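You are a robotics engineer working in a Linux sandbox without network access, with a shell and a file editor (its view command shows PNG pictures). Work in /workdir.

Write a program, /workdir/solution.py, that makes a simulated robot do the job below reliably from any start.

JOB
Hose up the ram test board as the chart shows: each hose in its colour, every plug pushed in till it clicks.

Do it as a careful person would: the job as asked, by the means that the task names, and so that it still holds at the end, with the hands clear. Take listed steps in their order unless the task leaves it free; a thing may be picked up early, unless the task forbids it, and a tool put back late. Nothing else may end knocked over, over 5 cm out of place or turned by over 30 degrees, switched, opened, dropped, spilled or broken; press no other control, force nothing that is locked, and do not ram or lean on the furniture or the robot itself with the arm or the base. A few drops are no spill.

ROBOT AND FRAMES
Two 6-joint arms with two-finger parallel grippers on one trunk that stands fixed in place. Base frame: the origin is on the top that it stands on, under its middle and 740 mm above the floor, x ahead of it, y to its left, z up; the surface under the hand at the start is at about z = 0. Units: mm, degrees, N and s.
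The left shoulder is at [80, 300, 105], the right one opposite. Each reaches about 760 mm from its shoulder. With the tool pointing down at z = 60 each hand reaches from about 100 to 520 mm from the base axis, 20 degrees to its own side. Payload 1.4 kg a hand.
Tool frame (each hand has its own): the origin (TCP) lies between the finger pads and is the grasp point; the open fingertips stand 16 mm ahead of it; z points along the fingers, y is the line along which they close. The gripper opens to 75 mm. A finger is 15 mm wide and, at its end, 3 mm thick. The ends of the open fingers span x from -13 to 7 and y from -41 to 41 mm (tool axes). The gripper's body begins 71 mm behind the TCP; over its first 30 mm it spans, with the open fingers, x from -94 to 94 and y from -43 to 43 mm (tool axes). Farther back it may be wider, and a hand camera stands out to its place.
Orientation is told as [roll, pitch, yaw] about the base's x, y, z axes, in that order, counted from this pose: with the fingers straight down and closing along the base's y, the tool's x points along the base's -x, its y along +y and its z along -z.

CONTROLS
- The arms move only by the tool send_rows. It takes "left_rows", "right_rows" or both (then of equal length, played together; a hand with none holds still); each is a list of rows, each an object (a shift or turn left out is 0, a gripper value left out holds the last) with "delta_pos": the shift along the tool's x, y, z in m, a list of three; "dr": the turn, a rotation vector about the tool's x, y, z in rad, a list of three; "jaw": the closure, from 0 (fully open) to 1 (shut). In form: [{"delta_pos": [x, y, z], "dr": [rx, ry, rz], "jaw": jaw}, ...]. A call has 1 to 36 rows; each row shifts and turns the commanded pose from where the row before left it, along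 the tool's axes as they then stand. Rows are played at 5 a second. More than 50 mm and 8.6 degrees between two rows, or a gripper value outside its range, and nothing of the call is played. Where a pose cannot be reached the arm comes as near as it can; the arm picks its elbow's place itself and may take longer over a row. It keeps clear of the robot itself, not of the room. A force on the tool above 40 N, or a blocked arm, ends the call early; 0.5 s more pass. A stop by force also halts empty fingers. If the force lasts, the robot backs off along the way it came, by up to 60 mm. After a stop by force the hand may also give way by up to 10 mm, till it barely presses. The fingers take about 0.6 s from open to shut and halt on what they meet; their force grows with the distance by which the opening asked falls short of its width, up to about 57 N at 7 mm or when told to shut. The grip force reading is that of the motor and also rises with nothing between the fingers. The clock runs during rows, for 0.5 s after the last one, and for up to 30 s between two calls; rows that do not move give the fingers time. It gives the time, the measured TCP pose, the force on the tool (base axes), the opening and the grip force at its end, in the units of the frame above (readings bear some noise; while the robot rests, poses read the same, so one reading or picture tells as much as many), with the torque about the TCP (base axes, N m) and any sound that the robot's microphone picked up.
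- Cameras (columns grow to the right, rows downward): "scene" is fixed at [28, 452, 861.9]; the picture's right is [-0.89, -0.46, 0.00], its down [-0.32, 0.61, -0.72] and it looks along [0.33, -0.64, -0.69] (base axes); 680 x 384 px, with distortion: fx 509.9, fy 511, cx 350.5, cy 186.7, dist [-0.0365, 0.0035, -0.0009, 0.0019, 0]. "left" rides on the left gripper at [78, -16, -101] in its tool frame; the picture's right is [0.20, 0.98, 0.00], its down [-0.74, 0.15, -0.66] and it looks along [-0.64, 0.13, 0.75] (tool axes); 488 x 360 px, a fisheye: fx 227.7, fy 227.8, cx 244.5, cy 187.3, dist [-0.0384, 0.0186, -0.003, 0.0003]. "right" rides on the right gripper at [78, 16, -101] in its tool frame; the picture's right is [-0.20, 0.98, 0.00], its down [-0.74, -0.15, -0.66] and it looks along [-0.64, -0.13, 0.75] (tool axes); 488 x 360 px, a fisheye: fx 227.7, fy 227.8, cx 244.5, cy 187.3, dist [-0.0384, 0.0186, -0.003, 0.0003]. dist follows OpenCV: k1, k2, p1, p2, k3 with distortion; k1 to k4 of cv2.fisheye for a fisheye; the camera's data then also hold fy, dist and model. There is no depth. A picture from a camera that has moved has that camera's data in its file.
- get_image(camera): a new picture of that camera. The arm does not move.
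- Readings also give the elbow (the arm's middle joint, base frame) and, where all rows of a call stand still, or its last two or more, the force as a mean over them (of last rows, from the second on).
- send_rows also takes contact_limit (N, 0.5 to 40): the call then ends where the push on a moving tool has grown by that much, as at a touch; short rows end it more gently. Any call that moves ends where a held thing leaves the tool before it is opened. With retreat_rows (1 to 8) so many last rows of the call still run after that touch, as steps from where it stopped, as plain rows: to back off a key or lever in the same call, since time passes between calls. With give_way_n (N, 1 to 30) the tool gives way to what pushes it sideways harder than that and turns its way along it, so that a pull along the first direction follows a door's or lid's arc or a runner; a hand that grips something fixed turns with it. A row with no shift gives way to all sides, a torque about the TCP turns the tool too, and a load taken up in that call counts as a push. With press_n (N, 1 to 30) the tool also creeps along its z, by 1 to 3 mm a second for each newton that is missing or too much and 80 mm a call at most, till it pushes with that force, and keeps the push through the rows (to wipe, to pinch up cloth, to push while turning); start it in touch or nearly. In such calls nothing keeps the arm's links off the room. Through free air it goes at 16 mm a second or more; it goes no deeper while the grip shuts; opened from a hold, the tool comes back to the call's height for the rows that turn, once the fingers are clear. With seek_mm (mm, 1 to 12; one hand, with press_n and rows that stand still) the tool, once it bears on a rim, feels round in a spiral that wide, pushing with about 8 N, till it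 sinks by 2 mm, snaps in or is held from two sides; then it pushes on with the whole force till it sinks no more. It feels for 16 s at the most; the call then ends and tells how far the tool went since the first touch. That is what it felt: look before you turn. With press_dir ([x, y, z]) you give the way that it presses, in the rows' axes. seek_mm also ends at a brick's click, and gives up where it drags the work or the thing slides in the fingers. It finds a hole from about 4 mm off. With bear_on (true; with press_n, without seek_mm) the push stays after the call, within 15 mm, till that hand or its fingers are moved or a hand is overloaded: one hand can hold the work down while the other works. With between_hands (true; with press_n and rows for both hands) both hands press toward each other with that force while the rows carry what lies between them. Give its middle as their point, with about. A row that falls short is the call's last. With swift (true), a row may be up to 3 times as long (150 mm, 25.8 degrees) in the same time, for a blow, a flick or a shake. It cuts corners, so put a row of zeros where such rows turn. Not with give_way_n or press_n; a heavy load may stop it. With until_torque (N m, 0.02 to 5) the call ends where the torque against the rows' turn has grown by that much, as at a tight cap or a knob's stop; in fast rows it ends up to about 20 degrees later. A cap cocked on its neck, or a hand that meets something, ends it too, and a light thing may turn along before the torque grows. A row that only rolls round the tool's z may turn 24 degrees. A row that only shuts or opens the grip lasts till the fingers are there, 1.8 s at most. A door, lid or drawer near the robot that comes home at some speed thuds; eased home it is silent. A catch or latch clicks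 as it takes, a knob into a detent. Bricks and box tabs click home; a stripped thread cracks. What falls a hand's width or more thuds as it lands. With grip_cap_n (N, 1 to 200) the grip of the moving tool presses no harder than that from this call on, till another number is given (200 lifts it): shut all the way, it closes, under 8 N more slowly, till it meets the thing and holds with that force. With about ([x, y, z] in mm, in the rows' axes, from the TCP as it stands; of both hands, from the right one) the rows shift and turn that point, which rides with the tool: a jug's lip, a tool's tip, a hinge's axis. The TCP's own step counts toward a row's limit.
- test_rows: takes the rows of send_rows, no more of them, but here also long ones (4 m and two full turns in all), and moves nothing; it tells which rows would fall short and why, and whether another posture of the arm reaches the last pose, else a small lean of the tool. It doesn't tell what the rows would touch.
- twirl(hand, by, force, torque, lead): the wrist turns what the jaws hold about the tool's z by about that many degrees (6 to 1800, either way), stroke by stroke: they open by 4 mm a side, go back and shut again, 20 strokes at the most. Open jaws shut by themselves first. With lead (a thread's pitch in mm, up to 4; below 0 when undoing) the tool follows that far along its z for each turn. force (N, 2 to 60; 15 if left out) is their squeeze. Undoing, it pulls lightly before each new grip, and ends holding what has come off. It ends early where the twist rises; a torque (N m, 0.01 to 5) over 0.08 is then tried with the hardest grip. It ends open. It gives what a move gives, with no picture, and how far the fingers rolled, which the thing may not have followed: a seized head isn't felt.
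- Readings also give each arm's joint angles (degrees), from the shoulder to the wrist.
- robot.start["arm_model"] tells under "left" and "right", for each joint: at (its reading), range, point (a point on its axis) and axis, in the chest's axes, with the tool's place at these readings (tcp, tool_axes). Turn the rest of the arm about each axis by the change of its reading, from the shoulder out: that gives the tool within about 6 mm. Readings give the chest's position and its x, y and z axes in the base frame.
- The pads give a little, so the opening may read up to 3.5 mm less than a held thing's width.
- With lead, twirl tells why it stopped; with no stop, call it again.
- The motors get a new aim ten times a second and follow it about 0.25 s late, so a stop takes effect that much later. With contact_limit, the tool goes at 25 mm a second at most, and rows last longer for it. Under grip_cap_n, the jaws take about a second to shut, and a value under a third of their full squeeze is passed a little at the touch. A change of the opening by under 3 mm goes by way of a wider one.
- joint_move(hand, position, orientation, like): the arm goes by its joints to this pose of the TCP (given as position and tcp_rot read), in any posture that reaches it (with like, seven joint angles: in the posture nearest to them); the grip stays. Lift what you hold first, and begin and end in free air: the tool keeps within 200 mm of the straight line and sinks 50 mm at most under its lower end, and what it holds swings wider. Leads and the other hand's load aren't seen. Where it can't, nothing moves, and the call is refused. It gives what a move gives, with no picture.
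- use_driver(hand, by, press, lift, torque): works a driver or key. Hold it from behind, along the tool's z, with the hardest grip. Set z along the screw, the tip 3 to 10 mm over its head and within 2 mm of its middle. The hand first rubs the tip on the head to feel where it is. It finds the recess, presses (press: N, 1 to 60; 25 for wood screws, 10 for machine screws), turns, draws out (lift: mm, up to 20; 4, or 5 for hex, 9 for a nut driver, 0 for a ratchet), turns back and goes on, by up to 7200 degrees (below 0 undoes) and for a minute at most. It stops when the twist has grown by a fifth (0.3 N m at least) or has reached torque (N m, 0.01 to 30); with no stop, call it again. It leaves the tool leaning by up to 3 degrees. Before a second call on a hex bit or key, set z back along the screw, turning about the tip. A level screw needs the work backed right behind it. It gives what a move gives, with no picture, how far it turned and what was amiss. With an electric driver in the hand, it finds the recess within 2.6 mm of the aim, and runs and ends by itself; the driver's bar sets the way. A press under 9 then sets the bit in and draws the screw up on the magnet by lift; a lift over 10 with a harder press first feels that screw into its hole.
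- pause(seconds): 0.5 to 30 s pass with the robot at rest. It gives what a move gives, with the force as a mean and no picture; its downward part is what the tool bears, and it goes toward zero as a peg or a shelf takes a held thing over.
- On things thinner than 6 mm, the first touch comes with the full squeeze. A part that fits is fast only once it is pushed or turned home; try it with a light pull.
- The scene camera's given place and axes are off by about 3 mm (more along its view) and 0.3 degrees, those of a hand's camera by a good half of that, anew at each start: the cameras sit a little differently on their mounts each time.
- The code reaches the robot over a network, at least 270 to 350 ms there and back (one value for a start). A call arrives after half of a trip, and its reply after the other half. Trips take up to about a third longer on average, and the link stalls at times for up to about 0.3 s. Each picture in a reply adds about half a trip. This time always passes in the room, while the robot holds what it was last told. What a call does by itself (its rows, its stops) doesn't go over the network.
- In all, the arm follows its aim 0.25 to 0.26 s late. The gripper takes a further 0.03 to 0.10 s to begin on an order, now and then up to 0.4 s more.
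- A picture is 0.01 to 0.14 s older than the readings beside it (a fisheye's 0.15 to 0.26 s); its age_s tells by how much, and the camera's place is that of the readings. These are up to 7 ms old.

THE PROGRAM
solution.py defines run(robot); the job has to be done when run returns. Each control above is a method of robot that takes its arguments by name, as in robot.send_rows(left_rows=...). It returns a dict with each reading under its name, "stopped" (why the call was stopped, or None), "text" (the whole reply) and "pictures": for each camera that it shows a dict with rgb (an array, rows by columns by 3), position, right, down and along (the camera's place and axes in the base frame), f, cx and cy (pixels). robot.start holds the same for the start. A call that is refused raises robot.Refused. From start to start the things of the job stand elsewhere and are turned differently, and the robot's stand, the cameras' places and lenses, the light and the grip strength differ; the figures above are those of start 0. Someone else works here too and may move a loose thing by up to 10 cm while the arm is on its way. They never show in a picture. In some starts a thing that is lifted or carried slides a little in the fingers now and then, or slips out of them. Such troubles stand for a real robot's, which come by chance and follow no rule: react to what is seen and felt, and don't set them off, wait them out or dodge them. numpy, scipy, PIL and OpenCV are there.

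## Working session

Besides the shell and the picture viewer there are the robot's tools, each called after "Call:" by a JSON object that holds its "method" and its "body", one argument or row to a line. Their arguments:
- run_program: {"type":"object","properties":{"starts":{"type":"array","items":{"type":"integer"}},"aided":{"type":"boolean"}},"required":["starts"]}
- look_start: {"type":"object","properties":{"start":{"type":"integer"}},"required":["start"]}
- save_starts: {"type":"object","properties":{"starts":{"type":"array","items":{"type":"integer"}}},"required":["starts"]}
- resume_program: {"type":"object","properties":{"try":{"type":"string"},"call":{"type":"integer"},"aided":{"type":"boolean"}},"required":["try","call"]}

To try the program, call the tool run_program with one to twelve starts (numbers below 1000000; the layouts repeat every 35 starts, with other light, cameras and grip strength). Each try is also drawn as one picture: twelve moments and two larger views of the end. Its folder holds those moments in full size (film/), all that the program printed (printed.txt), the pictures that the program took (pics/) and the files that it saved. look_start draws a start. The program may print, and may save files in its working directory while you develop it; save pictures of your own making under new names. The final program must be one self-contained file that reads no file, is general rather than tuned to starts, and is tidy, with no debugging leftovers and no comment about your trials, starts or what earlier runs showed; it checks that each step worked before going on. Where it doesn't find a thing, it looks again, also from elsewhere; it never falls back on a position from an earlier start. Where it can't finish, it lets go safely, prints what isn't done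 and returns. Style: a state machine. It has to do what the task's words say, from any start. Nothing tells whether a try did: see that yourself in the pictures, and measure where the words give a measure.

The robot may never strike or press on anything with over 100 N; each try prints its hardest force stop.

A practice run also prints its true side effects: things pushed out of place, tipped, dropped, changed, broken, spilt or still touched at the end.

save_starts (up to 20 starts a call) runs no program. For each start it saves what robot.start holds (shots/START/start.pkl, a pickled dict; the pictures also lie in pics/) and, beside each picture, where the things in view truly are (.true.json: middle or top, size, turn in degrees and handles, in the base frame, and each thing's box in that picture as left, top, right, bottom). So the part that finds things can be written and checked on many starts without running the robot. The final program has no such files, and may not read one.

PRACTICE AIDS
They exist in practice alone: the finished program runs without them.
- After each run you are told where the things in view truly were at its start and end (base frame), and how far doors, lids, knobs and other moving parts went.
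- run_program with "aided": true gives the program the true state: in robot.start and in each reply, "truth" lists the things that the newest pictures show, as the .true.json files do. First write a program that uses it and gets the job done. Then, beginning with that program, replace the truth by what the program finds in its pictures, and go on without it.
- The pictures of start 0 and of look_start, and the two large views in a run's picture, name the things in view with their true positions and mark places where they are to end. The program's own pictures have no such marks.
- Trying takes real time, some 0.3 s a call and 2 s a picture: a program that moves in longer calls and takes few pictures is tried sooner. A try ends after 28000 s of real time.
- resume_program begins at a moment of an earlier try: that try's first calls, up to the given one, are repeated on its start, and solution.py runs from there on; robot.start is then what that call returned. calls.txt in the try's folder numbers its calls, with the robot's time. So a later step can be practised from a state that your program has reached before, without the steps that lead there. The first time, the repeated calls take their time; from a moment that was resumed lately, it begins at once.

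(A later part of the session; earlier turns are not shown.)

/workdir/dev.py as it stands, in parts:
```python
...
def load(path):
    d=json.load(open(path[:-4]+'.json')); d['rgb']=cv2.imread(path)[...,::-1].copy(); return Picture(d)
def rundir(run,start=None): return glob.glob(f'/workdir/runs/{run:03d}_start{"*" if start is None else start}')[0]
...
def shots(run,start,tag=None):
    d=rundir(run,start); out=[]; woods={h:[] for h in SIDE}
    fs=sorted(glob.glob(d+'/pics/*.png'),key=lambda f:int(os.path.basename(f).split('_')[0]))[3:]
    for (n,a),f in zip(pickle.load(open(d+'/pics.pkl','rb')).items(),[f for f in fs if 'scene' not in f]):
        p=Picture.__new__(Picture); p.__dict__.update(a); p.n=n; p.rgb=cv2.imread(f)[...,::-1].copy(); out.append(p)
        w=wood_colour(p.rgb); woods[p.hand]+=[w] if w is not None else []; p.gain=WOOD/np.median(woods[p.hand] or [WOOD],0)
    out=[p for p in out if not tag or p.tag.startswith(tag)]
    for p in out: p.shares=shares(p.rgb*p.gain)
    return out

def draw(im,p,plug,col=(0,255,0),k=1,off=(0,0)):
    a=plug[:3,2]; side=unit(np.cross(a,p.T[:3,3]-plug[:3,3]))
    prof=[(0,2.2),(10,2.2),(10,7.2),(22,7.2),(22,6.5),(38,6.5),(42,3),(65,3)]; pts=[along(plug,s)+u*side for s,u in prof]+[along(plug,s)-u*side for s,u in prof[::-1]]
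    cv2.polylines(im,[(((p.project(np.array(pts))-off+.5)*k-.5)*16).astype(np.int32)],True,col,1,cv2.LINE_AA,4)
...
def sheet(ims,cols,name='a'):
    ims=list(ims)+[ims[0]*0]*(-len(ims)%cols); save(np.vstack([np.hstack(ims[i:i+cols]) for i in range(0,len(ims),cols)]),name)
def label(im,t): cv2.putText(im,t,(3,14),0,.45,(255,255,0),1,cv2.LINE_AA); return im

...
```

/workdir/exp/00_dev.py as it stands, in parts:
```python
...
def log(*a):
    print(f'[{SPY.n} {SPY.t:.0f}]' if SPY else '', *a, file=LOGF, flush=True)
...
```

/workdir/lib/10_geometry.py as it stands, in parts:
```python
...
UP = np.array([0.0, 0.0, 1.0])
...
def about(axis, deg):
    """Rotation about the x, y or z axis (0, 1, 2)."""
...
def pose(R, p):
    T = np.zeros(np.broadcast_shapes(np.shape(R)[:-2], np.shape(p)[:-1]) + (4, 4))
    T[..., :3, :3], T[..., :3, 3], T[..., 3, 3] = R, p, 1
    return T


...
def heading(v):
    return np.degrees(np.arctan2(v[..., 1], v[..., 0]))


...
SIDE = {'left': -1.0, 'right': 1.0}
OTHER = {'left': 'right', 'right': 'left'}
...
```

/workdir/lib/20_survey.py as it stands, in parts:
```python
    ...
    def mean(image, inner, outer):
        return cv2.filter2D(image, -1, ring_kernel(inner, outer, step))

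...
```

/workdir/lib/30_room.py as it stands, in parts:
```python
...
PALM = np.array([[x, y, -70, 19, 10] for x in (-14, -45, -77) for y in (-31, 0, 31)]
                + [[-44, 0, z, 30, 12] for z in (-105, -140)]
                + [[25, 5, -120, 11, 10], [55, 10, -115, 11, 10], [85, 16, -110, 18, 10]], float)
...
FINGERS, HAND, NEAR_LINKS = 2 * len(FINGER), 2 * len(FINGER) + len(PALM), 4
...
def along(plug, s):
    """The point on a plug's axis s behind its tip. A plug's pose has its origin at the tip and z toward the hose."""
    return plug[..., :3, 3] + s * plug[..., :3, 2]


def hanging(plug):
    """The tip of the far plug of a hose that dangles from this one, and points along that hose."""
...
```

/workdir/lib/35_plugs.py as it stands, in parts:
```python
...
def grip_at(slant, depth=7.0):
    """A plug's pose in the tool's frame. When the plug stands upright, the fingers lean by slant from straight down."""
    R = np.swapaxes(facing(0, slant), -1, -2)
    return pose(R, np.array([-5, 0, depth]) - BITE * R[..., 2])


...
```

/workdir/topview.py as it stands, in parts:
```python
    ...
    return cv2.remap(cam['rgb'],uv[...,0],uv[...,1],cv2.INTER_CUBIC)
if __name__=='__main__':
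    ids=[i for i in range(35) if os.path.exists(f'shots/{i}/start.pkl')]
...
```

Call:
{"method": "run_program", "body": {
  "starts": [3,4,0,7,16,9],
  "aided": true
}}

```text
start 3: the program ran to its end; ended at 377 s after 95 calls; force stops 0; side effects: none; picture: runs/012_start3/film.png
truly, at the start (base frame, mm): black air hose middle [456.0, 281.0, 5.0]; black hose plug middle [292.0, 260.0, 7.0], turned -84.0 degrees; black hose plug middle [621.0, 296.0, 7.0], turned -84.0 degrees; blue air hose middle [310.0, 309.0, 5.0]; blue hose plug middle [158.0, 244.0, 8.0], turned -67.0 degrees; blue hose plug middle [463.0, 373.0, 8.0], turned -67.0 degrees; orange air hose middle [374.0, -207.0, 6.0]; orange hose plug middle [209.0, -192.0, 7.0], turned -95.0 degrees; orange hose plug middle [537.0, -234.0, 8.0], turned -103.0 degrees; blue air hose middle [250.0, -229.0, 4.0]; blue hose plug middle [94.0, -173.0, 8.0], turned -111.0 degrees; blue hose plug middle [409.0, -276.0, 8.0], turned -103.0 degrees; orange air hose middle [489.0, -218.0, 5.0]; orange hose plug middle [324.0, -235.0, 8.0], turned 95.0 degrees; orange hose plug middle [654.0, -201.0, 8.0], turned 97.0 degrees; hose chart middle [629.0, 35.0, 133.0], turned -90.0 degrees
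truly, at the end (base frame, mm): black air hose middle [309.0, -19.0, 34.0]; black hose plug middle [245.0, 112.0, 8.0], turned -140.0 degrees; black hose plug middle [354.0, -166.0, 12.0], turned -83.0 degrees; blue air hose middle [310.0, 309.0, 5.0]; blue hose plug middle [158.0, 244.0, 8.0], turned -67.0 degrees; blue hose plug middle [463.0, 373.0, 8.0], turned -67.0 degrees; orange air hose middle [374.0, -207.0, 6.0]; orange hose plug middle [209.0, -192.0, 7.0], turned -95.0 degrees; orange hose plug middle [537.0, -234.0, 8.0], turned -103.0 degrees; blue air hose middle [250.0, -229.0, 4.0]; blue hose plug middle [94.0, -173.0, 8.0], turned -111.0 degrees; blue hose plug middle [409.0, -276.0, 8.0], turned -103.0 degrees; orange air hose middle [489.0, -218.0, 5.0]; orange hose plug middle [324.0, -235.0, 8.0], turned 95.0 degrees; orange hose plug middle [654.0, -201.0, 8.0], turned 97.0 degrees; new contact tip middle [315.0, 655.0, 26.0], turned 90.0 degrees
hand_over: the black plug is not where it was expected
hand_over: the black plug is not where it was expected
hand_over: the black plug is not where it was expected
hand_over: the black plug is not where it was expected
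hand_over: the black plug is not where it was expected
Not done: the black hose from OUT to P
Not done: the orange hose from B1 to NOSE1
Not done: the blue hose from A1 to TAIL1
Not done: the blue hose from A2 to TAIL2
Not done: the orange hose from B2 to NOSE2

start 4: the program ran to its end; ended at 391 s after 94 calls; force stops 0; side effects: none; picture: runs/012_start4/film.png
truly, at the start (base frame, mm): black air hose middle [449.0, 209.0, 5.0]; black hose plug middle [288.0, 168.0, 7.0], turned -77.0 degrees; black hose plug middle [611.0, 245.0, 7.0], turned -77.0 degrees; blue air hose middle [343.0, 202.0, 5.0]; blue hose plug middle [182.0, 162.0, 8.0], turned -76.0 degrees; blue hose plug middle [503.0, 243.0, 8.0], turned -76.0 degrees; orange air hose middle [505.0, -310.0, 5.0]; orange hose plug middle [342.0, -281.0, 8.0], turned -100.0 degrees; orange hose plug middle [668.0, -340.0, 8.0], turned -100.0 degrees; blue air hose middle [502.0, -390.0, 5.0]; blue hose plug middle [338.0, -363.0, 8.0], turned -99.0 degrees; blue hose plug middle [665.0, -416.0, 8.0], turned -99.0 degrees; orange air hose middle [337.0, -449.0, 5.0]; orange hose plug middle [180.0, -396.0, 8.0], turned -109.0 degrees; orange hose plug middle [494.0, -502.0, 8.0], turned -109.0 degrees; new gas diffuser middle [405.0, 555.0, 14.0], turned 90.0 degrees
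truly, at the end (base frame, mm): black air hose middle [378.0, -186.0, 12.0]; black hose plug middle [427.0, -314.0, 8.0], turned -110.0 degrees; black hose plug middle [381.0, -23.0, 16.0], turned -179.0 degrees; blue air hose middle [344.0, 198.0, 6.0]; blue hose plug middle [183.0, 157.0, 7.0], turned -76.0 degrees; blue hose plug middle [505.0, 238.0, 7.0], turned -73.0 degrees; orange air hose middle [504.0, -312.0, 6.0]; orange hose plug middle [341.0, -285.0, 7.0], turned -100.0 degrees; orange hose plug middle [667.0, -344.0, 7.0], turned -100.0 degrees; blue air hose middle [502.0, -390.0, 5.0]; blue hose plug middle [338.0, -363.0, 8.0], turned -99.0 degrees; blue hose plug middle [665.0, -416.0, 8.0], turned -99.0 degrees; orange air hose middle [337.0, -449.0, 5.0]; orange hose plug middle [180.0, -396.0, 8.0], turned -109.0 degrees; orange hose plug middle [494.0, -502.0, 8.0], turned -109.0 degrees; new contact tip middle [315.0, 555.0, 26.0], turned 90.0 degrees
hand_over: the black plug is not where it was expected
hand_over: the black plug is not where it was expected
hand_over: the black plug is not where it was expected
hand_over: the black plug is not where it was expected
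hand_over: the black plug is not where it was expected
Not done: the black hose from OUT to P
Not done: the orange hose from B1 to NOSE1
Not done: the blue hose from A1 to TAIL1
Not done: the blue hose from A2 to TAIL2
Not done: the orange hose from B2 to NOSE2

start 0: the program ran to its end; ended at 717 s after 175 calls; force stops 0; side effects: none; picture: runs/012_start0/film.png
truly, at the start (base frame, mm): black air hose middle [341.0, -47.0, 5.0]; black hose plug middle [176.0, -68.0, 7.0], turned -84.0 degrees; black hose plug middle [506.0, -32.0, 7.0], turned -84.0 degrees; blue air hose middle [393.0, 16.0, 5.0]; blue hose plug middle [230.0, -14.0, 8.0], turned -80.0 degrees; blue hose plug middle [556.0, 46.0, 8.0], turned -80.0 degrees; orange air hose middle [331.0, -490.0, 5.0]; orange hose plug middle [168.0, -461.0, 8.0], turned -100.0 degrees; orange hose plug middle [494.0, -520.0, 8.0], turned -100.0 degrees; blue air hose middle [337.0, -574.0, 5.0]; blue hose plug middle [172.0, -585.0, 8.0], turned -87.0 degrees; blue hose plug middle [503.0, -563.0, 8.0], turned -86.0 degrees; orange air hose middle [271.0, -620.0, 5.0]; orange hose plug middle [109.0, -584.0, 8.0], turned -103.0 degrees; orange hose plug middle [433.0, -655.0, 8.0], turned -102.0 degrees; new gas diffuser middle [405.0, 355.0, 14.0], turned 90.0 degrees
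truly, at the end (base frame, mm): black air hose middle [334.0, -168.0, 144.0]; black hose plug middle [330.0, -216.0, 56.0], turned 15.0 degrees; black hose plug middle [331.0, -125.0, 56.0], turned -68.0 degrees; blue air hose middle [393.0, 16.0, 5.0]; blue hose plug middle [230.0, -14.0, 8.0], turned -80.0 degrees; blue hose plug middle [556.0, 46.0, 8.0], turned -80.0 degrees; orange air hose middle [331.0, -490.0, 5.0]; orange hose plug middle [168.0, -461.0, 8.0], turned -100.0 degrees; orange hose plug middle [494.0, -520.0, 8.0], turned -100.0 degrees; blue air hose middle [337.0, -576.0, 5.0]; blue hose plug middle [172.0, -584.0, 8.0], turned -89.0 degrees; blue hose plug middle [502.0, -563.0, 8.0], turned -86.0 degrees; orange air hose middle [301.0, 104.0, 7.0]; orange hose plug middle [384.0, 217.0, 8.0], turned 101.0 degrees; orange hose plug middle [157.0, 29.0, 8.0], turned 104.0 degrees; new contact tip middle [315.0, 355.0, 26.0], turned 90.0 degrees
find_board: the board is not in sight
hand_over: the black plug is not where it was expected
hand_over: the hanging plug cannot be reached
hand_over: the orange plug is not where it was expected
hand_over: the orange plug is not where it was expected
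hand_over: a move was cut short
hand_over: a move was cut short
hand_over: the orange plug is not where it was expected
Not done: the orange hose from B1 to NOSE1
Not done: the blue hose from A1 to TAIL1
Not done: the blue hose from A2 to TAIL2
Not done: the orange hose from B2 to NOSE2

start 7: the program ran to its end; ended at 406 s after 95 calls; force stops 0; side effects: none; picture: runs/012_start7/film.png
truly, at the start (base frame, mm): black air hose middle [304.0, 123.0, 6.0]; black hose plug middle [138.0, 114.0, 7.0], turned -90.0 degrees; black hose plug middle [469.0, 136.0, 7.0], turned -83.0 degrees; blue air hose middle [240.0, 112.0, 4.0]; blue hose plug middle [84.0, 58.0, 8.0], turned -71.0 degrees; blue hose plug middle [397.0, 167.0, 8.0], turned -71.0 degrees; orange air hose middle [113.0, -298.0, 5.0]; orange hose plug middle [-48.0, -262.0, 8.0], turned -103.0 degrees; orange hose plug middle [275.0, -335.0, 8.0], turned -103.0 degrees; blue air hose middle [268.0, -391.0, 4.0]; blue hose plug middle [105.0, -420.0, 8.0], turned -80.0 degrees; blue hose plug middle [431.0, -361.0, 8.0], turned -80.0 degrees; orange air hose middle [141.0, -398.0, 5.0]; orange hose plug middle [-24.0, -410.0, 8.0], turned -86.0 degrees; orange hose plug middle [307.0, -395.0, 9.0], turned -92.0 degrees; hose chart middle [481.0, -115.0, 133.0], turned -90.0 degrees
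truly, at the end (base frame, mm): black air hose middle [206.0, -332.0, 8.0]; black hose plug middle [140.0, -418.0, 17.0], turned -146.0 degrees; black hose plug middle [363.0, -299.0, 8.0], turned 96.0 degrees; blue air hose middle [240.0, 112.0, 4.0]; blue hose plug middle [84.0, 57.0, 8.0], turned -71.0 degrees; blue hose plug middle [397.0, 167.0, 8.0], turned -71.0 degrees; orange air hose middle [114.0, -296.0, 5.0]; orange hose plug middle [-48.0, -257.0, 7.0], turned -103.0 degrees; orange hose plug middle [276.0, -331.0, 7.0], turned -102.0 degrees; blue air hose middle [268.0, -391.0, 4.0]; blue hose plug middle [105.0, -421.0, 8.0], turned -80.0 degrees; blue hose plug middle [431.0, -361.0, 8.0], turned -80.0 degrees; orange air hose middle [141.0, -398.0, 5.0]; orange hose plug middle [-25.0, -409.0, 8.0], turned -86.0 degrees; orange hose plug middle [306.0, -394.0, 9.0], turned -90.0 degrees; new gas diffuser middle [255.0, 505.0, 14.0], turned 90.0 degrees
hand_over: the black plug is not where it was expected
hand_over: the black plug is not where it was expected
hand_over: the black plug is not where it was expected
hand_over: the black plug is not where it was expected
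hand_over: the black plug is not where it was expected
Not done: the black hose from OUT to P
Not done: the orange hose from B1 to NOSE1
Not done: the blue hose from A1 to TAIL1
Not done: the blue hose from A2 to TAIL2
Not done: the orange hose from B2 to NOSE2

start 16: the program ran to its end; ended at 454 s after 122 calls; force stops 0; side effects: none; picture: runs/012_start16/film.png
truly, at the start (base frame, mm): black air hose middle [356.0, 187.0, 9.0]; black hose plug middle [202.0, 247.0, 7.0], turned -115.0 degrees; black hose plug middle [515.0, 139.0, 8.0], turned -104.0 degrees; blue air hose middle [294.0, 141.0, 4.0]; blue hose plug middle [136.0, 91.0, 8.0], turned -74.0 degrees; blue hose plug middle [451.0, 194.0, 8.0], turned -72.0 degrees; orange air hose middle [328.0, -344.0, 6.0]; orange hose plug middle [162.0, -341.0, 7.0], turned -91.0 degrees; orange hose plug middle [494.0, -352.0, 7.0], turned -92.0 degrees; blue air hose middle [433.0, -384.0, 4.0]; blue hose plug middle [269.0, -408.0, 8.0], turned -84.0 degrees; orange air hose middle [394.0, -407.0, 8.0]; orange hose plug middle [229.0, -385.0, 8.0], turned 88.0 degrees; orange hose plug middle [555.0, -444.0, 8.0], turned 75.0 degrees; new gas diffuser middle [355.0, 505.0, 14.0], turned 90.0 degrees; new contact tip middle [265.0, 505.0, 26.0], turned 90.0 degrees
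truly, at the end (base frame, mm): black air hose middle [232.0, -128.0, 32.0]; black hose plug middle [362.0, -29.0, 51.0], turned -57.0 degrees; black hose plug middle [115.0, -241.0, 7.0], turned -42.0 degrees; blue air hose middle [294.0, 141.0, 4.0]; blue hose plug middle [136.0, 91.0, 8.0], turned -74.0 degrees; blue hose plug middle [451.0, 195.0, 8.0], turned -71.0 degrees; orange air hose middle [328.0, -344.0, 6.0]; orange hose plug middle [162.0, -341.0, 7.0], turned -91.0 degrees; orange hose plug middle [494.0, -352.0, 7.0], turned -92.0 degrees; blue air hose middle [433.0, -384.0, 4.0]; blue hose plug middle [269.0, -408.0, 8.0], turned -84.0 degrees; blue hose plug middle [595.0, -352.0, 8.0], turned -78.0 degrees; orange air hose middle [394.0, -407.0, 8.0]; orange hose plug middle [229.0, -385.0, 8.0], turned 88.0 degrees; orange hose plug middle [555.0, -444.0, 8.0], turned 75.0 degrees; new contact tip middle [265.0, 505.0, 26.0], turned 90.0 degrees
hand_over: the black plug is not where it was expected
hand_over: the plug has slipped from the left hand
search: no black plug is to be seen within reach
search: no black plug is to be seen within reach
pick: the black plug is not where it was expected
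Not done: the black hose from OUT to P
Not done: the orange hose from B1 to NOSE1
Not done: the blue hose from A1 to TAIL1
Not done: the blue hose from A2 to TAIL2
Not done: the orange hose from B2 to NOSE2

start 9: the program ran to its end; ended at 425 s after 97 calls; force stops 0; side effects: none; picture: runs/012_start9/film.png
truly, at the start (base frame, mm): black air hose middle [455.0, 300.0, 5.0]; black hose plug middle [290.0, 296.0, 7.0], turned -90.0 degrees; black hose plug middle [621.0, 297.0, 7.0], turned -90.0 degrees; blue air hose middle [322.0, 367.0, 5.0]; blue hose plug middle [158.0, 347.0, 8.0], turned -83.0 degrees; blue hose plug middle [487.0, 388.0, 8.0], turned -83.0 degrees; orange air hose middle [252.0, -149.0, 6.0]; orange hose plug middle [91.0, -110.0, 7.0], turned -107.0 degrees; orange hose plug middle [415.0, -181.0, 7.0], turned -99.0 degrees; blue air hose middle [362.0, -211.0, 6.0]; blue hose plug middle [204.0, -160.0, 7.0], turned -107.0 degrees; blue hose plug middle [519.0, -265.0, 7.0], turned -107.0 degrees; orange air hose middle [431.0, -255.0, 7.0]; orange hose plug middle [269.0, -289.0, 7.0], turned -74.0 degrees; orange hose plug middle [596.0, -242.0, 7.0], turned -92.0 degrees; new contact tip middle [315.0, 655.0, 26.0], turned 90.0 degrees
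truly, at the end (base frame, mm): black air hose middle [300.0, -159.0, 28.0]; black hose plug middle [376.0, -30.0, 23.0], turned 157.0 degrees; black hose plug middle [204.0, -290.0, 8.0], turned 140.0 degrees; blue air hose middle [322.0, 367.0, 5.0]; blue hose plug middle [158.0, 347.0, 8.0], turned -83.0 degrees; orange air hose middle [252.0, -149.0, 6.0]; orange hose plug middle [91.0, -110.0, 7.0], turned -107.0 degrees; orange hose plug middle [415.0, -181.0, 7.0], turned -99.0 degrees; blue air hose middle [361.0, -215.0, 5.0]; blue hose plug middle [204.0, -160.0, 7.0], turned -107.0 degrees; blue hose plug middle [514.0, -280.0, 7.0], turned -113.0 degrees; orange air hose middle [430.0, -259.0, 7.0]; orange hose plug middle [269.0, -296.0, 7.0], turned -71.0 degrees; orange hose plug middle [595.0, -242.0, 7.0], turned -88.0 degrees; new contact tip middle [315.0, 655.0, 26.0], turned 90.0 degrees; wooden tip block middle [315.0, 655.0, 7.0], turned -90.0 degrees
hand_over: the black plug is not where it was expected
hand_over: the black plug is not where it was expected
hand_over: the black plug is not where it was expected
hand_over: the black plug is not where it was expected
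hand_over: the black plug is not where it was expected
Not done: the black hose from OUT to P
Not done: the orange hose from B1 to NOSE1
Not done: the blue hose from A1 to TAIL1
Not done: the blue hose from A2 to TAIL2
Not done: the orange hose from B2 to NOSE2
```

```bash
cd /workdir; cut -c1-210 runs/012_start0/log.txt | grep -v "STATE cal"; cut -c1-200 runs/012_start3/log.txt | sed -n 4,14p; grep -E "call|slip" runs/012_start16/log.txt | cut -c1-250
cat > hv.py <<'E'
from dev import *
# sheet of pictures with a tag:  run tag n starts...
run,tag,n=int(sys.argv[1]),sys.argv[2],sys.argv[3]; ims=[]; lo,hi=map(int,n.split('-'))
for s in map(int,sys.argv[4:]):
    for p in [p for p in shots(run,s) if p.tag==tag or tag=='n' and lo<=p.n<=hi][slice(lo,hi) if tag!='n' else slice(None)]:
        im=p.rgb.copy()
        if hasattr(p,'plug'): draw(im,p,p.plug)
        if hasattr(p,'guess'): draw(im,p,p.guess,(255,0,255))
        ims.append(label(cv2.resize(im[:270],None,fx=.8,fy=.8,interpolation=cv2.INTER_AREA),f'{s}:{p.n} {p.hand}'))
sheet(ims,4)
E
python3 hv.py 12 hand_over 0-4 3 4 7 9
```

```text
[0 0] STATE find_board ('black', 'OUT', 'P') [] 
[18 60]   SETBACK find_board the board is not in sight line [1045] []
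[18 60] STATE find_board ('black', 'OUT', 'P') [] 
[60 197] STATE pick ('black', 'OUT', 'P') [] 
[61 203]   inspect right [178.2 -62.7   7.5] hd 9
[65 213]   found [176.5 -63.7   5.1] off [-1.7 -1.  -2.4] hd 8 tilt 92 scores [0.79, 0.93] truth black [-0.5 -4.3  1.9] tilt 92 yaw -84.0
[67 221]   exact [ 0.6 -0.3  0.8] 0.9 [0.78, 0.91, 0.94]
[71 234]   take right op 15.1 hd 9 slant 64 at [-8.7  0.  13.5] crowd 2.49
[73 244] STATE hand_over ('black', 'OUT', 'P') ['right'] 
[75 261]   inspect left [281.6 121.9  59. ] hd 0
[79 274]   SETBACK hand_over the black plug is not where it was expected line [1281, 1476, 1184] ['inspect', 'inspect']
[79 274] STATE hand_over ('black', 'OUT', 'P') ['right'] 
[82 295]   inspect left [156.7 121.6  92.7] hd 0
[86 308]   found [186.4 154.  105.5] off [29.6 32.4 12.7] hd -120 tilt 6 scores [0.66, 0.66] truth black [ 3.6 -4.  -2.5] tilt 3 yaw 12.0
[86 308]   NO CHOICE hand_over 12 [0.56, 1.05, 1.07] left [ 19. -46. 144.  54.  46. -56.] tcp [185. 162. 111.] slack 31; crowd 1.07
[86 308]   SETBACK hand_over the hanging plug cannot be reached line [1287] []
[86 308] STATE hand_over ('black', 'OUT', 'P') ['right'] 
[89 331]   inspect left [223.3 131.6  81.7] hd 0
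[93 344]   found [275.8 146.1  93.1] off [52.6 14.5 11.4] hd -125 tilt 6 scores [0.61, 0.76] truth black [ 3.2 -3.1 -1.1] tilt 4 yaw -20.0
[95 350]   exact [-0.9  1.2  0.3] 0.5 [0.59, 0.69, 0.88]
[98 361]   take left op 13.3 hd 15 slant 56 at [-4.   0.   7.7] crowd 0.33
[98 361]   twist 8 holder at [265.4   4.1 284.6] rise 51 hd 108
[98 361] STATE plug_first ('black', 'OUT', 'P') ['left', 'right'] 
[105 392]   press right P SNAP hd 70 crowd 0.00 from [-0.1  0.1  7.6] to [ 3.4 -0.8 -7.6] turned [ 0.3 -5.5 -0.7] op 15.1
[107 396] STATE plug_second ('black', 'OUT', 'P') ['left'] P
[113 432]   press left OUT no hd -33 crowd 0.00 from [-0.5  1.4  7.9] to [-0.1 -0.6 -5.9] turned [-0.3 -7.1 -2.9] op 13.0
[118 462]   press left OUT SNAP hd -37 crowd 0.00 from [-0.1 -0.8 -4.7] to [-0.5  0.5 -9.9] turned [ 0.9 -6.6 -2.2] op 13.0
[133 508] STATE pick ('orange', 'B1', 'NOSE1') [] 
[133 508]   inspect right [ 117.3 -584.1    7.5] hd -11
[137 520]   found [ 117.3 -582.4   11.8] off [-0.   1.7  4.3] hd -13 tilt 92 scores [0.85, 0.88] truth orang [-8.3 -1.6 -3.8] tilt 91 yaw -103.0
[139 528]   exact [0.7 0.3 0.5] 3.0 [0.82, 0.88, 0.84]
[144 544]   take right op 13.5 hd -12 slant 56 at [-6.8  0.   8.9] crowd 0.95
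[146 554] STATE hand_over ('orange', 'B1', 'NOSE1') ['right'] 
[150 595]   inspect left [189.6 100.4  68.9] hd 0
[154 608]   SETBACK hand_over the orange plug is not where it was expected line [1281, 1476, 1184] ['inspect', 'inspect']
[154 608] STATE hand_over ('orange', 'B1', 'NOSE1') ['right'] 
[157 634]   inspect left [159.9 100.7  62.2] hd 0
[161 651]   SETBACK hand_over the orange plug is not where it was expected line [1281, 1476, 1184] ['inspect', 'inspect']
[161 651] STATE hand_over ('orange', 'B1', 'NOSE1') ['right'] 
[163 664]    call send_rows  {'left hand out of reach, approached as far as the arm can': "row 7 (row 7: the arm can't take that pose from this posture; short by 30.0 mm and 7.0 degrees)"}
[163 664]   SETBACK hand_over a move was cut short line [1276, 924, 915, 800] ['rest', 'travel', 'play']
[163 664] STATE hand_over ('orange', 'B1', 'NOSE1') ['right'] 
[164 667]    call send_rows  {'left hand out of reach, approached as far as the arm can': "row 3 (row 3: the arm can't take that pose from this posture; short by 7.0 mm and 2.0 degrees)"}
[164 667]   SETBACK hand_over a move was cut short line [1276, 924, 915, 800] ['rest', 'travel', 'play']
[164 667] STATE hand_over ('orange', 'B1', 'NOSE1') ['right'] 
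[167 689]   inspect left [253.7  73.9  86.8] hd 0
[171 699]   SETBACK hand_over the orange plug is not where it was expected line [1281, 1476, 1184] ['inspect', 'inspect']
[171 699] STATE finish ('orange', 'B1', 'NOSE1') ['right'] 
[173 706]    call send_rows  {'heard': 'thud'}
[175 717] END left 4 real 1759 cpu 91
[44 147] STATE pick ('black', 'OUT', 'P') [] 
[44 147]   inspect left [284.  267.5   7.5] hd 9
[48 157]   found [288.6 266.5   6.5] off [ 4.6 -1.  -1. ] hd 8 tilt 94 scores [0.87, 0.84] truth black [ 3.4 -6.5  0.5] tilt 92 yaw -84.0
[50 164]   exact [-0.2 -0.1 -0.5] 1.4 [0.86, 0.84, 0.92]
[53 174]   take left op 15.0 hd 8 slant 64 at [-4.4  0.  10.6] crowd 1.78
[55 182] STATE hand_over ('black', 'OUT', 'P') ['left'] 
[59 212]   inspect right [ 273.6 -239.5   70.6] hd 0
[63 223]   SETBACK hand_over the black plug is not where it was expected line [1281, 1476, 1184] ['inspect', 'inspect']
[63 223] STATE hand_over ('black', 'OUT', 'P') ['left'] 
[66 244]   inspect right [ 269.7 -191.4  121.9] hd 0
[70 256]   SETBACK hand_over the black plug is not where it was expected line [1281, 1476, 1184] ['inspect', 'inspect']
[66 241]    call send_rows stopped in row 1 (left hand): the held thing left the tool; the commanded pose is now the  {}
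[66 241]   SETBACK hand_over the plug has slipped from the left hand line [1276, 924, 915, 798, 777] ['rest', 'travel', 'play', 'check_grips']
```

View /workdir/view/a.png

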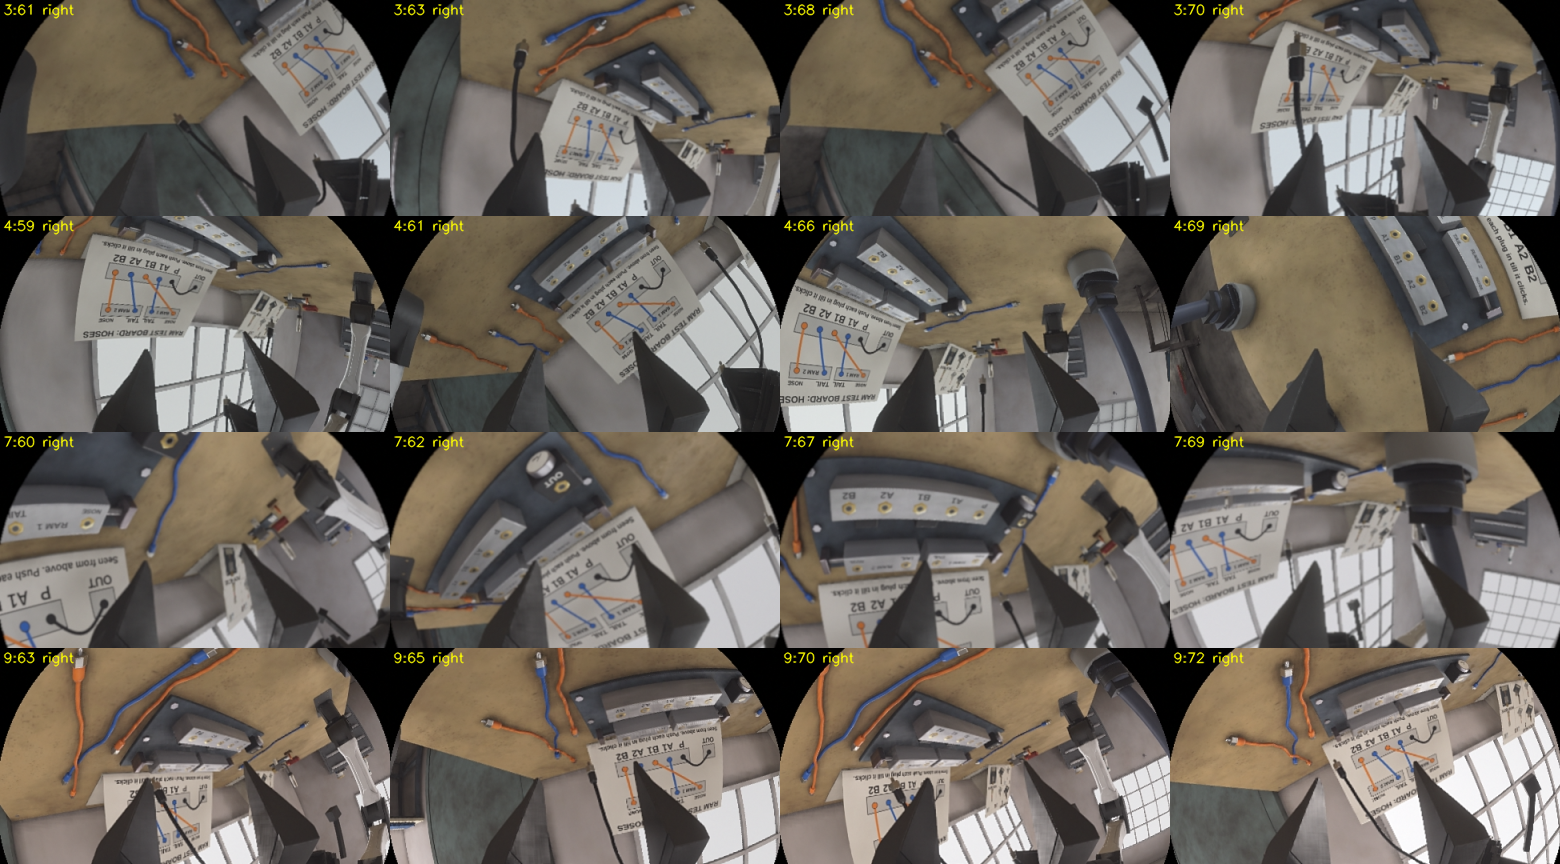

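```bash
cd /workdir; tail -qn1 runs/012_start*/log.txt; cat > q10.py <<'E'
from dev import *
import re
def tool_of(p,hand):
    c=p.arms[list(SIDE).index(hand)][0][FINGERS:HAND]; m=(PALM*[1,SIDE[hand],1,1,1])[:,:3]
    R=Rot.align_vectors(c-c.mean(0),m-m.mean(0))[0].as_matrix(); return pose(R,c.mean(0)-R@m.mean(0))
if __name__=='__main__':
  for s in (3,4,0,7,16,9):
    PIC=pickle.load(open(rundir(12,s)+'/pics.pkl','rb')); takes=[(int(m[1]),m[2],float(m[3])) for m in re.finditer(r'\[(\d+) \d+\]   take (\w+).*slant (\S+) at',open(rundir(12,s)+'/log.txt').read())]; last=None
    for n,a in PIC.items():
        if a['tag']!='hand_over': continue
        p=type('P',(),a); h=OTHER[p.hand]; sl=[t[2] for t in takes if t[0]<n and t[1]==h][-1]; P=tool_of(p,h)@grip_at(sl,9.5); col='orange' if s==0 and n>130 else 'black'
        ts=[t for t in p.truth if t['name']==col+' hose plug' and t['centre'][2]>20]; hd=heading(P[:3,2]); R=about(2,hd)
        out=f"{s} slant {sl:.0f} rise {np.degrees(np.arcsin(P[2,2])):.0f} rollY {np.degrees(np.arcsin(tool_of(p,h)[2,1])):.0f} model {((hanging(P)[0]+21*UP-along(P,21))@R).round()}"+''.join(f" | {((t['centre']-along(P,21))@R).round()} tilt {t['tilt']}" for t in sorted(ts,key=lambda t:t['centre'][2]))
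        if ts and out[:25]!=last: print(out); last=out[:25]
E
python3 q10.py
```

```text
[175 717] END left 4 real 1759 cpu 91
[122 454] END left 5 real 999 cpu 102
[95 377] END left 5 real 1103 cpu 43
[94 391] END left 5 real 1202 cpu 47
[95 406] END left 5 real 1127 cpu 52
[97 425] END left 5 real 1061 cpu 67
3 slant 64 rise 57 rollY 32 model [ 123.    0. -213.] | [  96.  109. -189.] tilt 6 | [ 9.  5. -2.] tilt 33
3 slant 64 rise 54 rollY 36 model [ 122.   -0. -217.] | [  94.  112. -193.] tilt 6 | [11.  8. -3.] tilt 36
3 slant 64 rise 48 rollY 42 model [ 121.    0. -224.] | [ 104.  102. -201.] tilt 6 | [10.  5. -2.] tilt 42
3 slant 64 rise 51 rollY 37 model [ 121.    0. -221.] | [ 108.   89. -206.] tilt 5 | [ 9.  2. -3.] tilt 40
4 slant 64 rise 50 rollY 40 model [ 121.   -0. -222.] | [ -60.  -74. -154.] tilt 10 | [13.  5. -6.] tilt 41
4 slant 64 rise 20 rollY 66 model [ 113.    0. -256.] | [ -51.  -83. -142.] tilt 12 | [10.  7. -7.] tilt 69
4 slant 64 rise 39 rollY 50 model [ 119.    0. -235.] | [ -54.  -63. -157.] tilt 9 | [13.  5. -6.] tilt 50
4 slant 64 rise 57 rollY 32 model [ 123.   -0. -213.] | [ -39.  -74. -166.] tilt 8 | [17. 12. -3.] tilt 35
0 slant 64 rise 54 rollY -23 model [ 122.   -0. -217.] | [ 123.  -76. -191.] tilt 6 | [-1.  2. -1.] tilt 36
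0 slant 64 rise 36 rollY -49 model [ 119.    0. -238.] | [ 124.  -49. -228.] tilt 3 | [ 2.  2. -2.] tilt 55
0 slant 64 rise 52 rollY -36 model [ 122.   -0. -220.] | [ 117.  -62. -210.] tilt 4 | [ 1.  3. -2.] tilt 39
0 slant 56 rise 44 rollY -44 model [ 120.   -0. -229.] | [ 165.  -71. -189.] tilt 11 | [ 1.  3. -2.] tilt 47
0 slant 56 rise 25 rollY -63 model [ 115.    0. -251.] | [ 148.  -87. -216.] tilt 9 | [ 1.  3. -3.] tilt 65
0 slant 56 rise 39 rollY -50 model [ 120.   -0. -234.] | [  61. -175. -149.] tilt 28 | [ 5. -3. -5.] tilt 50
0 slant 56 rise 24 rollY -66 model [ 115.   -0. -251.] | [  78.  -82. -236.] tilt 4 | [ 3.  2. -2.] tilt 65
7 slant 64 rise 30 rollY 59 model [ 118.    0. -245.] | [ 8. -7.  4.] tilt 61
7 slant 64 rise 50 rollY 39 model [ 121.   -0. -222.] | [ -76.  -27. -150.] tilt 8 | [ 9. -3.  1.] tilt 41
7 slant 64 rise 60 rollY 23 model [ 123.    0. -210.] | [ -73.   36. -161.] tilt 7 | [ 8. -9. -0.] tilt 30
7 slant 64 rise 22 rollY 58 model [ 114.   -0. -254.] | [ -59.    5. -165.] tilt 9 | [12. -3. -1.] tilt 68
7 slant 64 rise 43 rollY 39 model [ 120.   -0. -230.] | [ -59.   17. -168.] tilt 7 | [12. -3.  0.] tilt 47
16 slant 62 rise 39 rollY 36 model [ 120.   -0. -234.] | [ 137.   58. -222.] tilt 6 | [-4. -3. -2.] tilt 62
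9 slant 62 rise 65 rollY 24 model [ 122.    0. -204.] | [  39.  134. -171.] tilt 6 | [10.  8. -2.] tilt 25
9 slant 62 rise 29 rollY 54 model [ 118.   -0. -246.] | [  95.   32. -234.] tilt 4 | [13. 10. -2.] tilt 61
```

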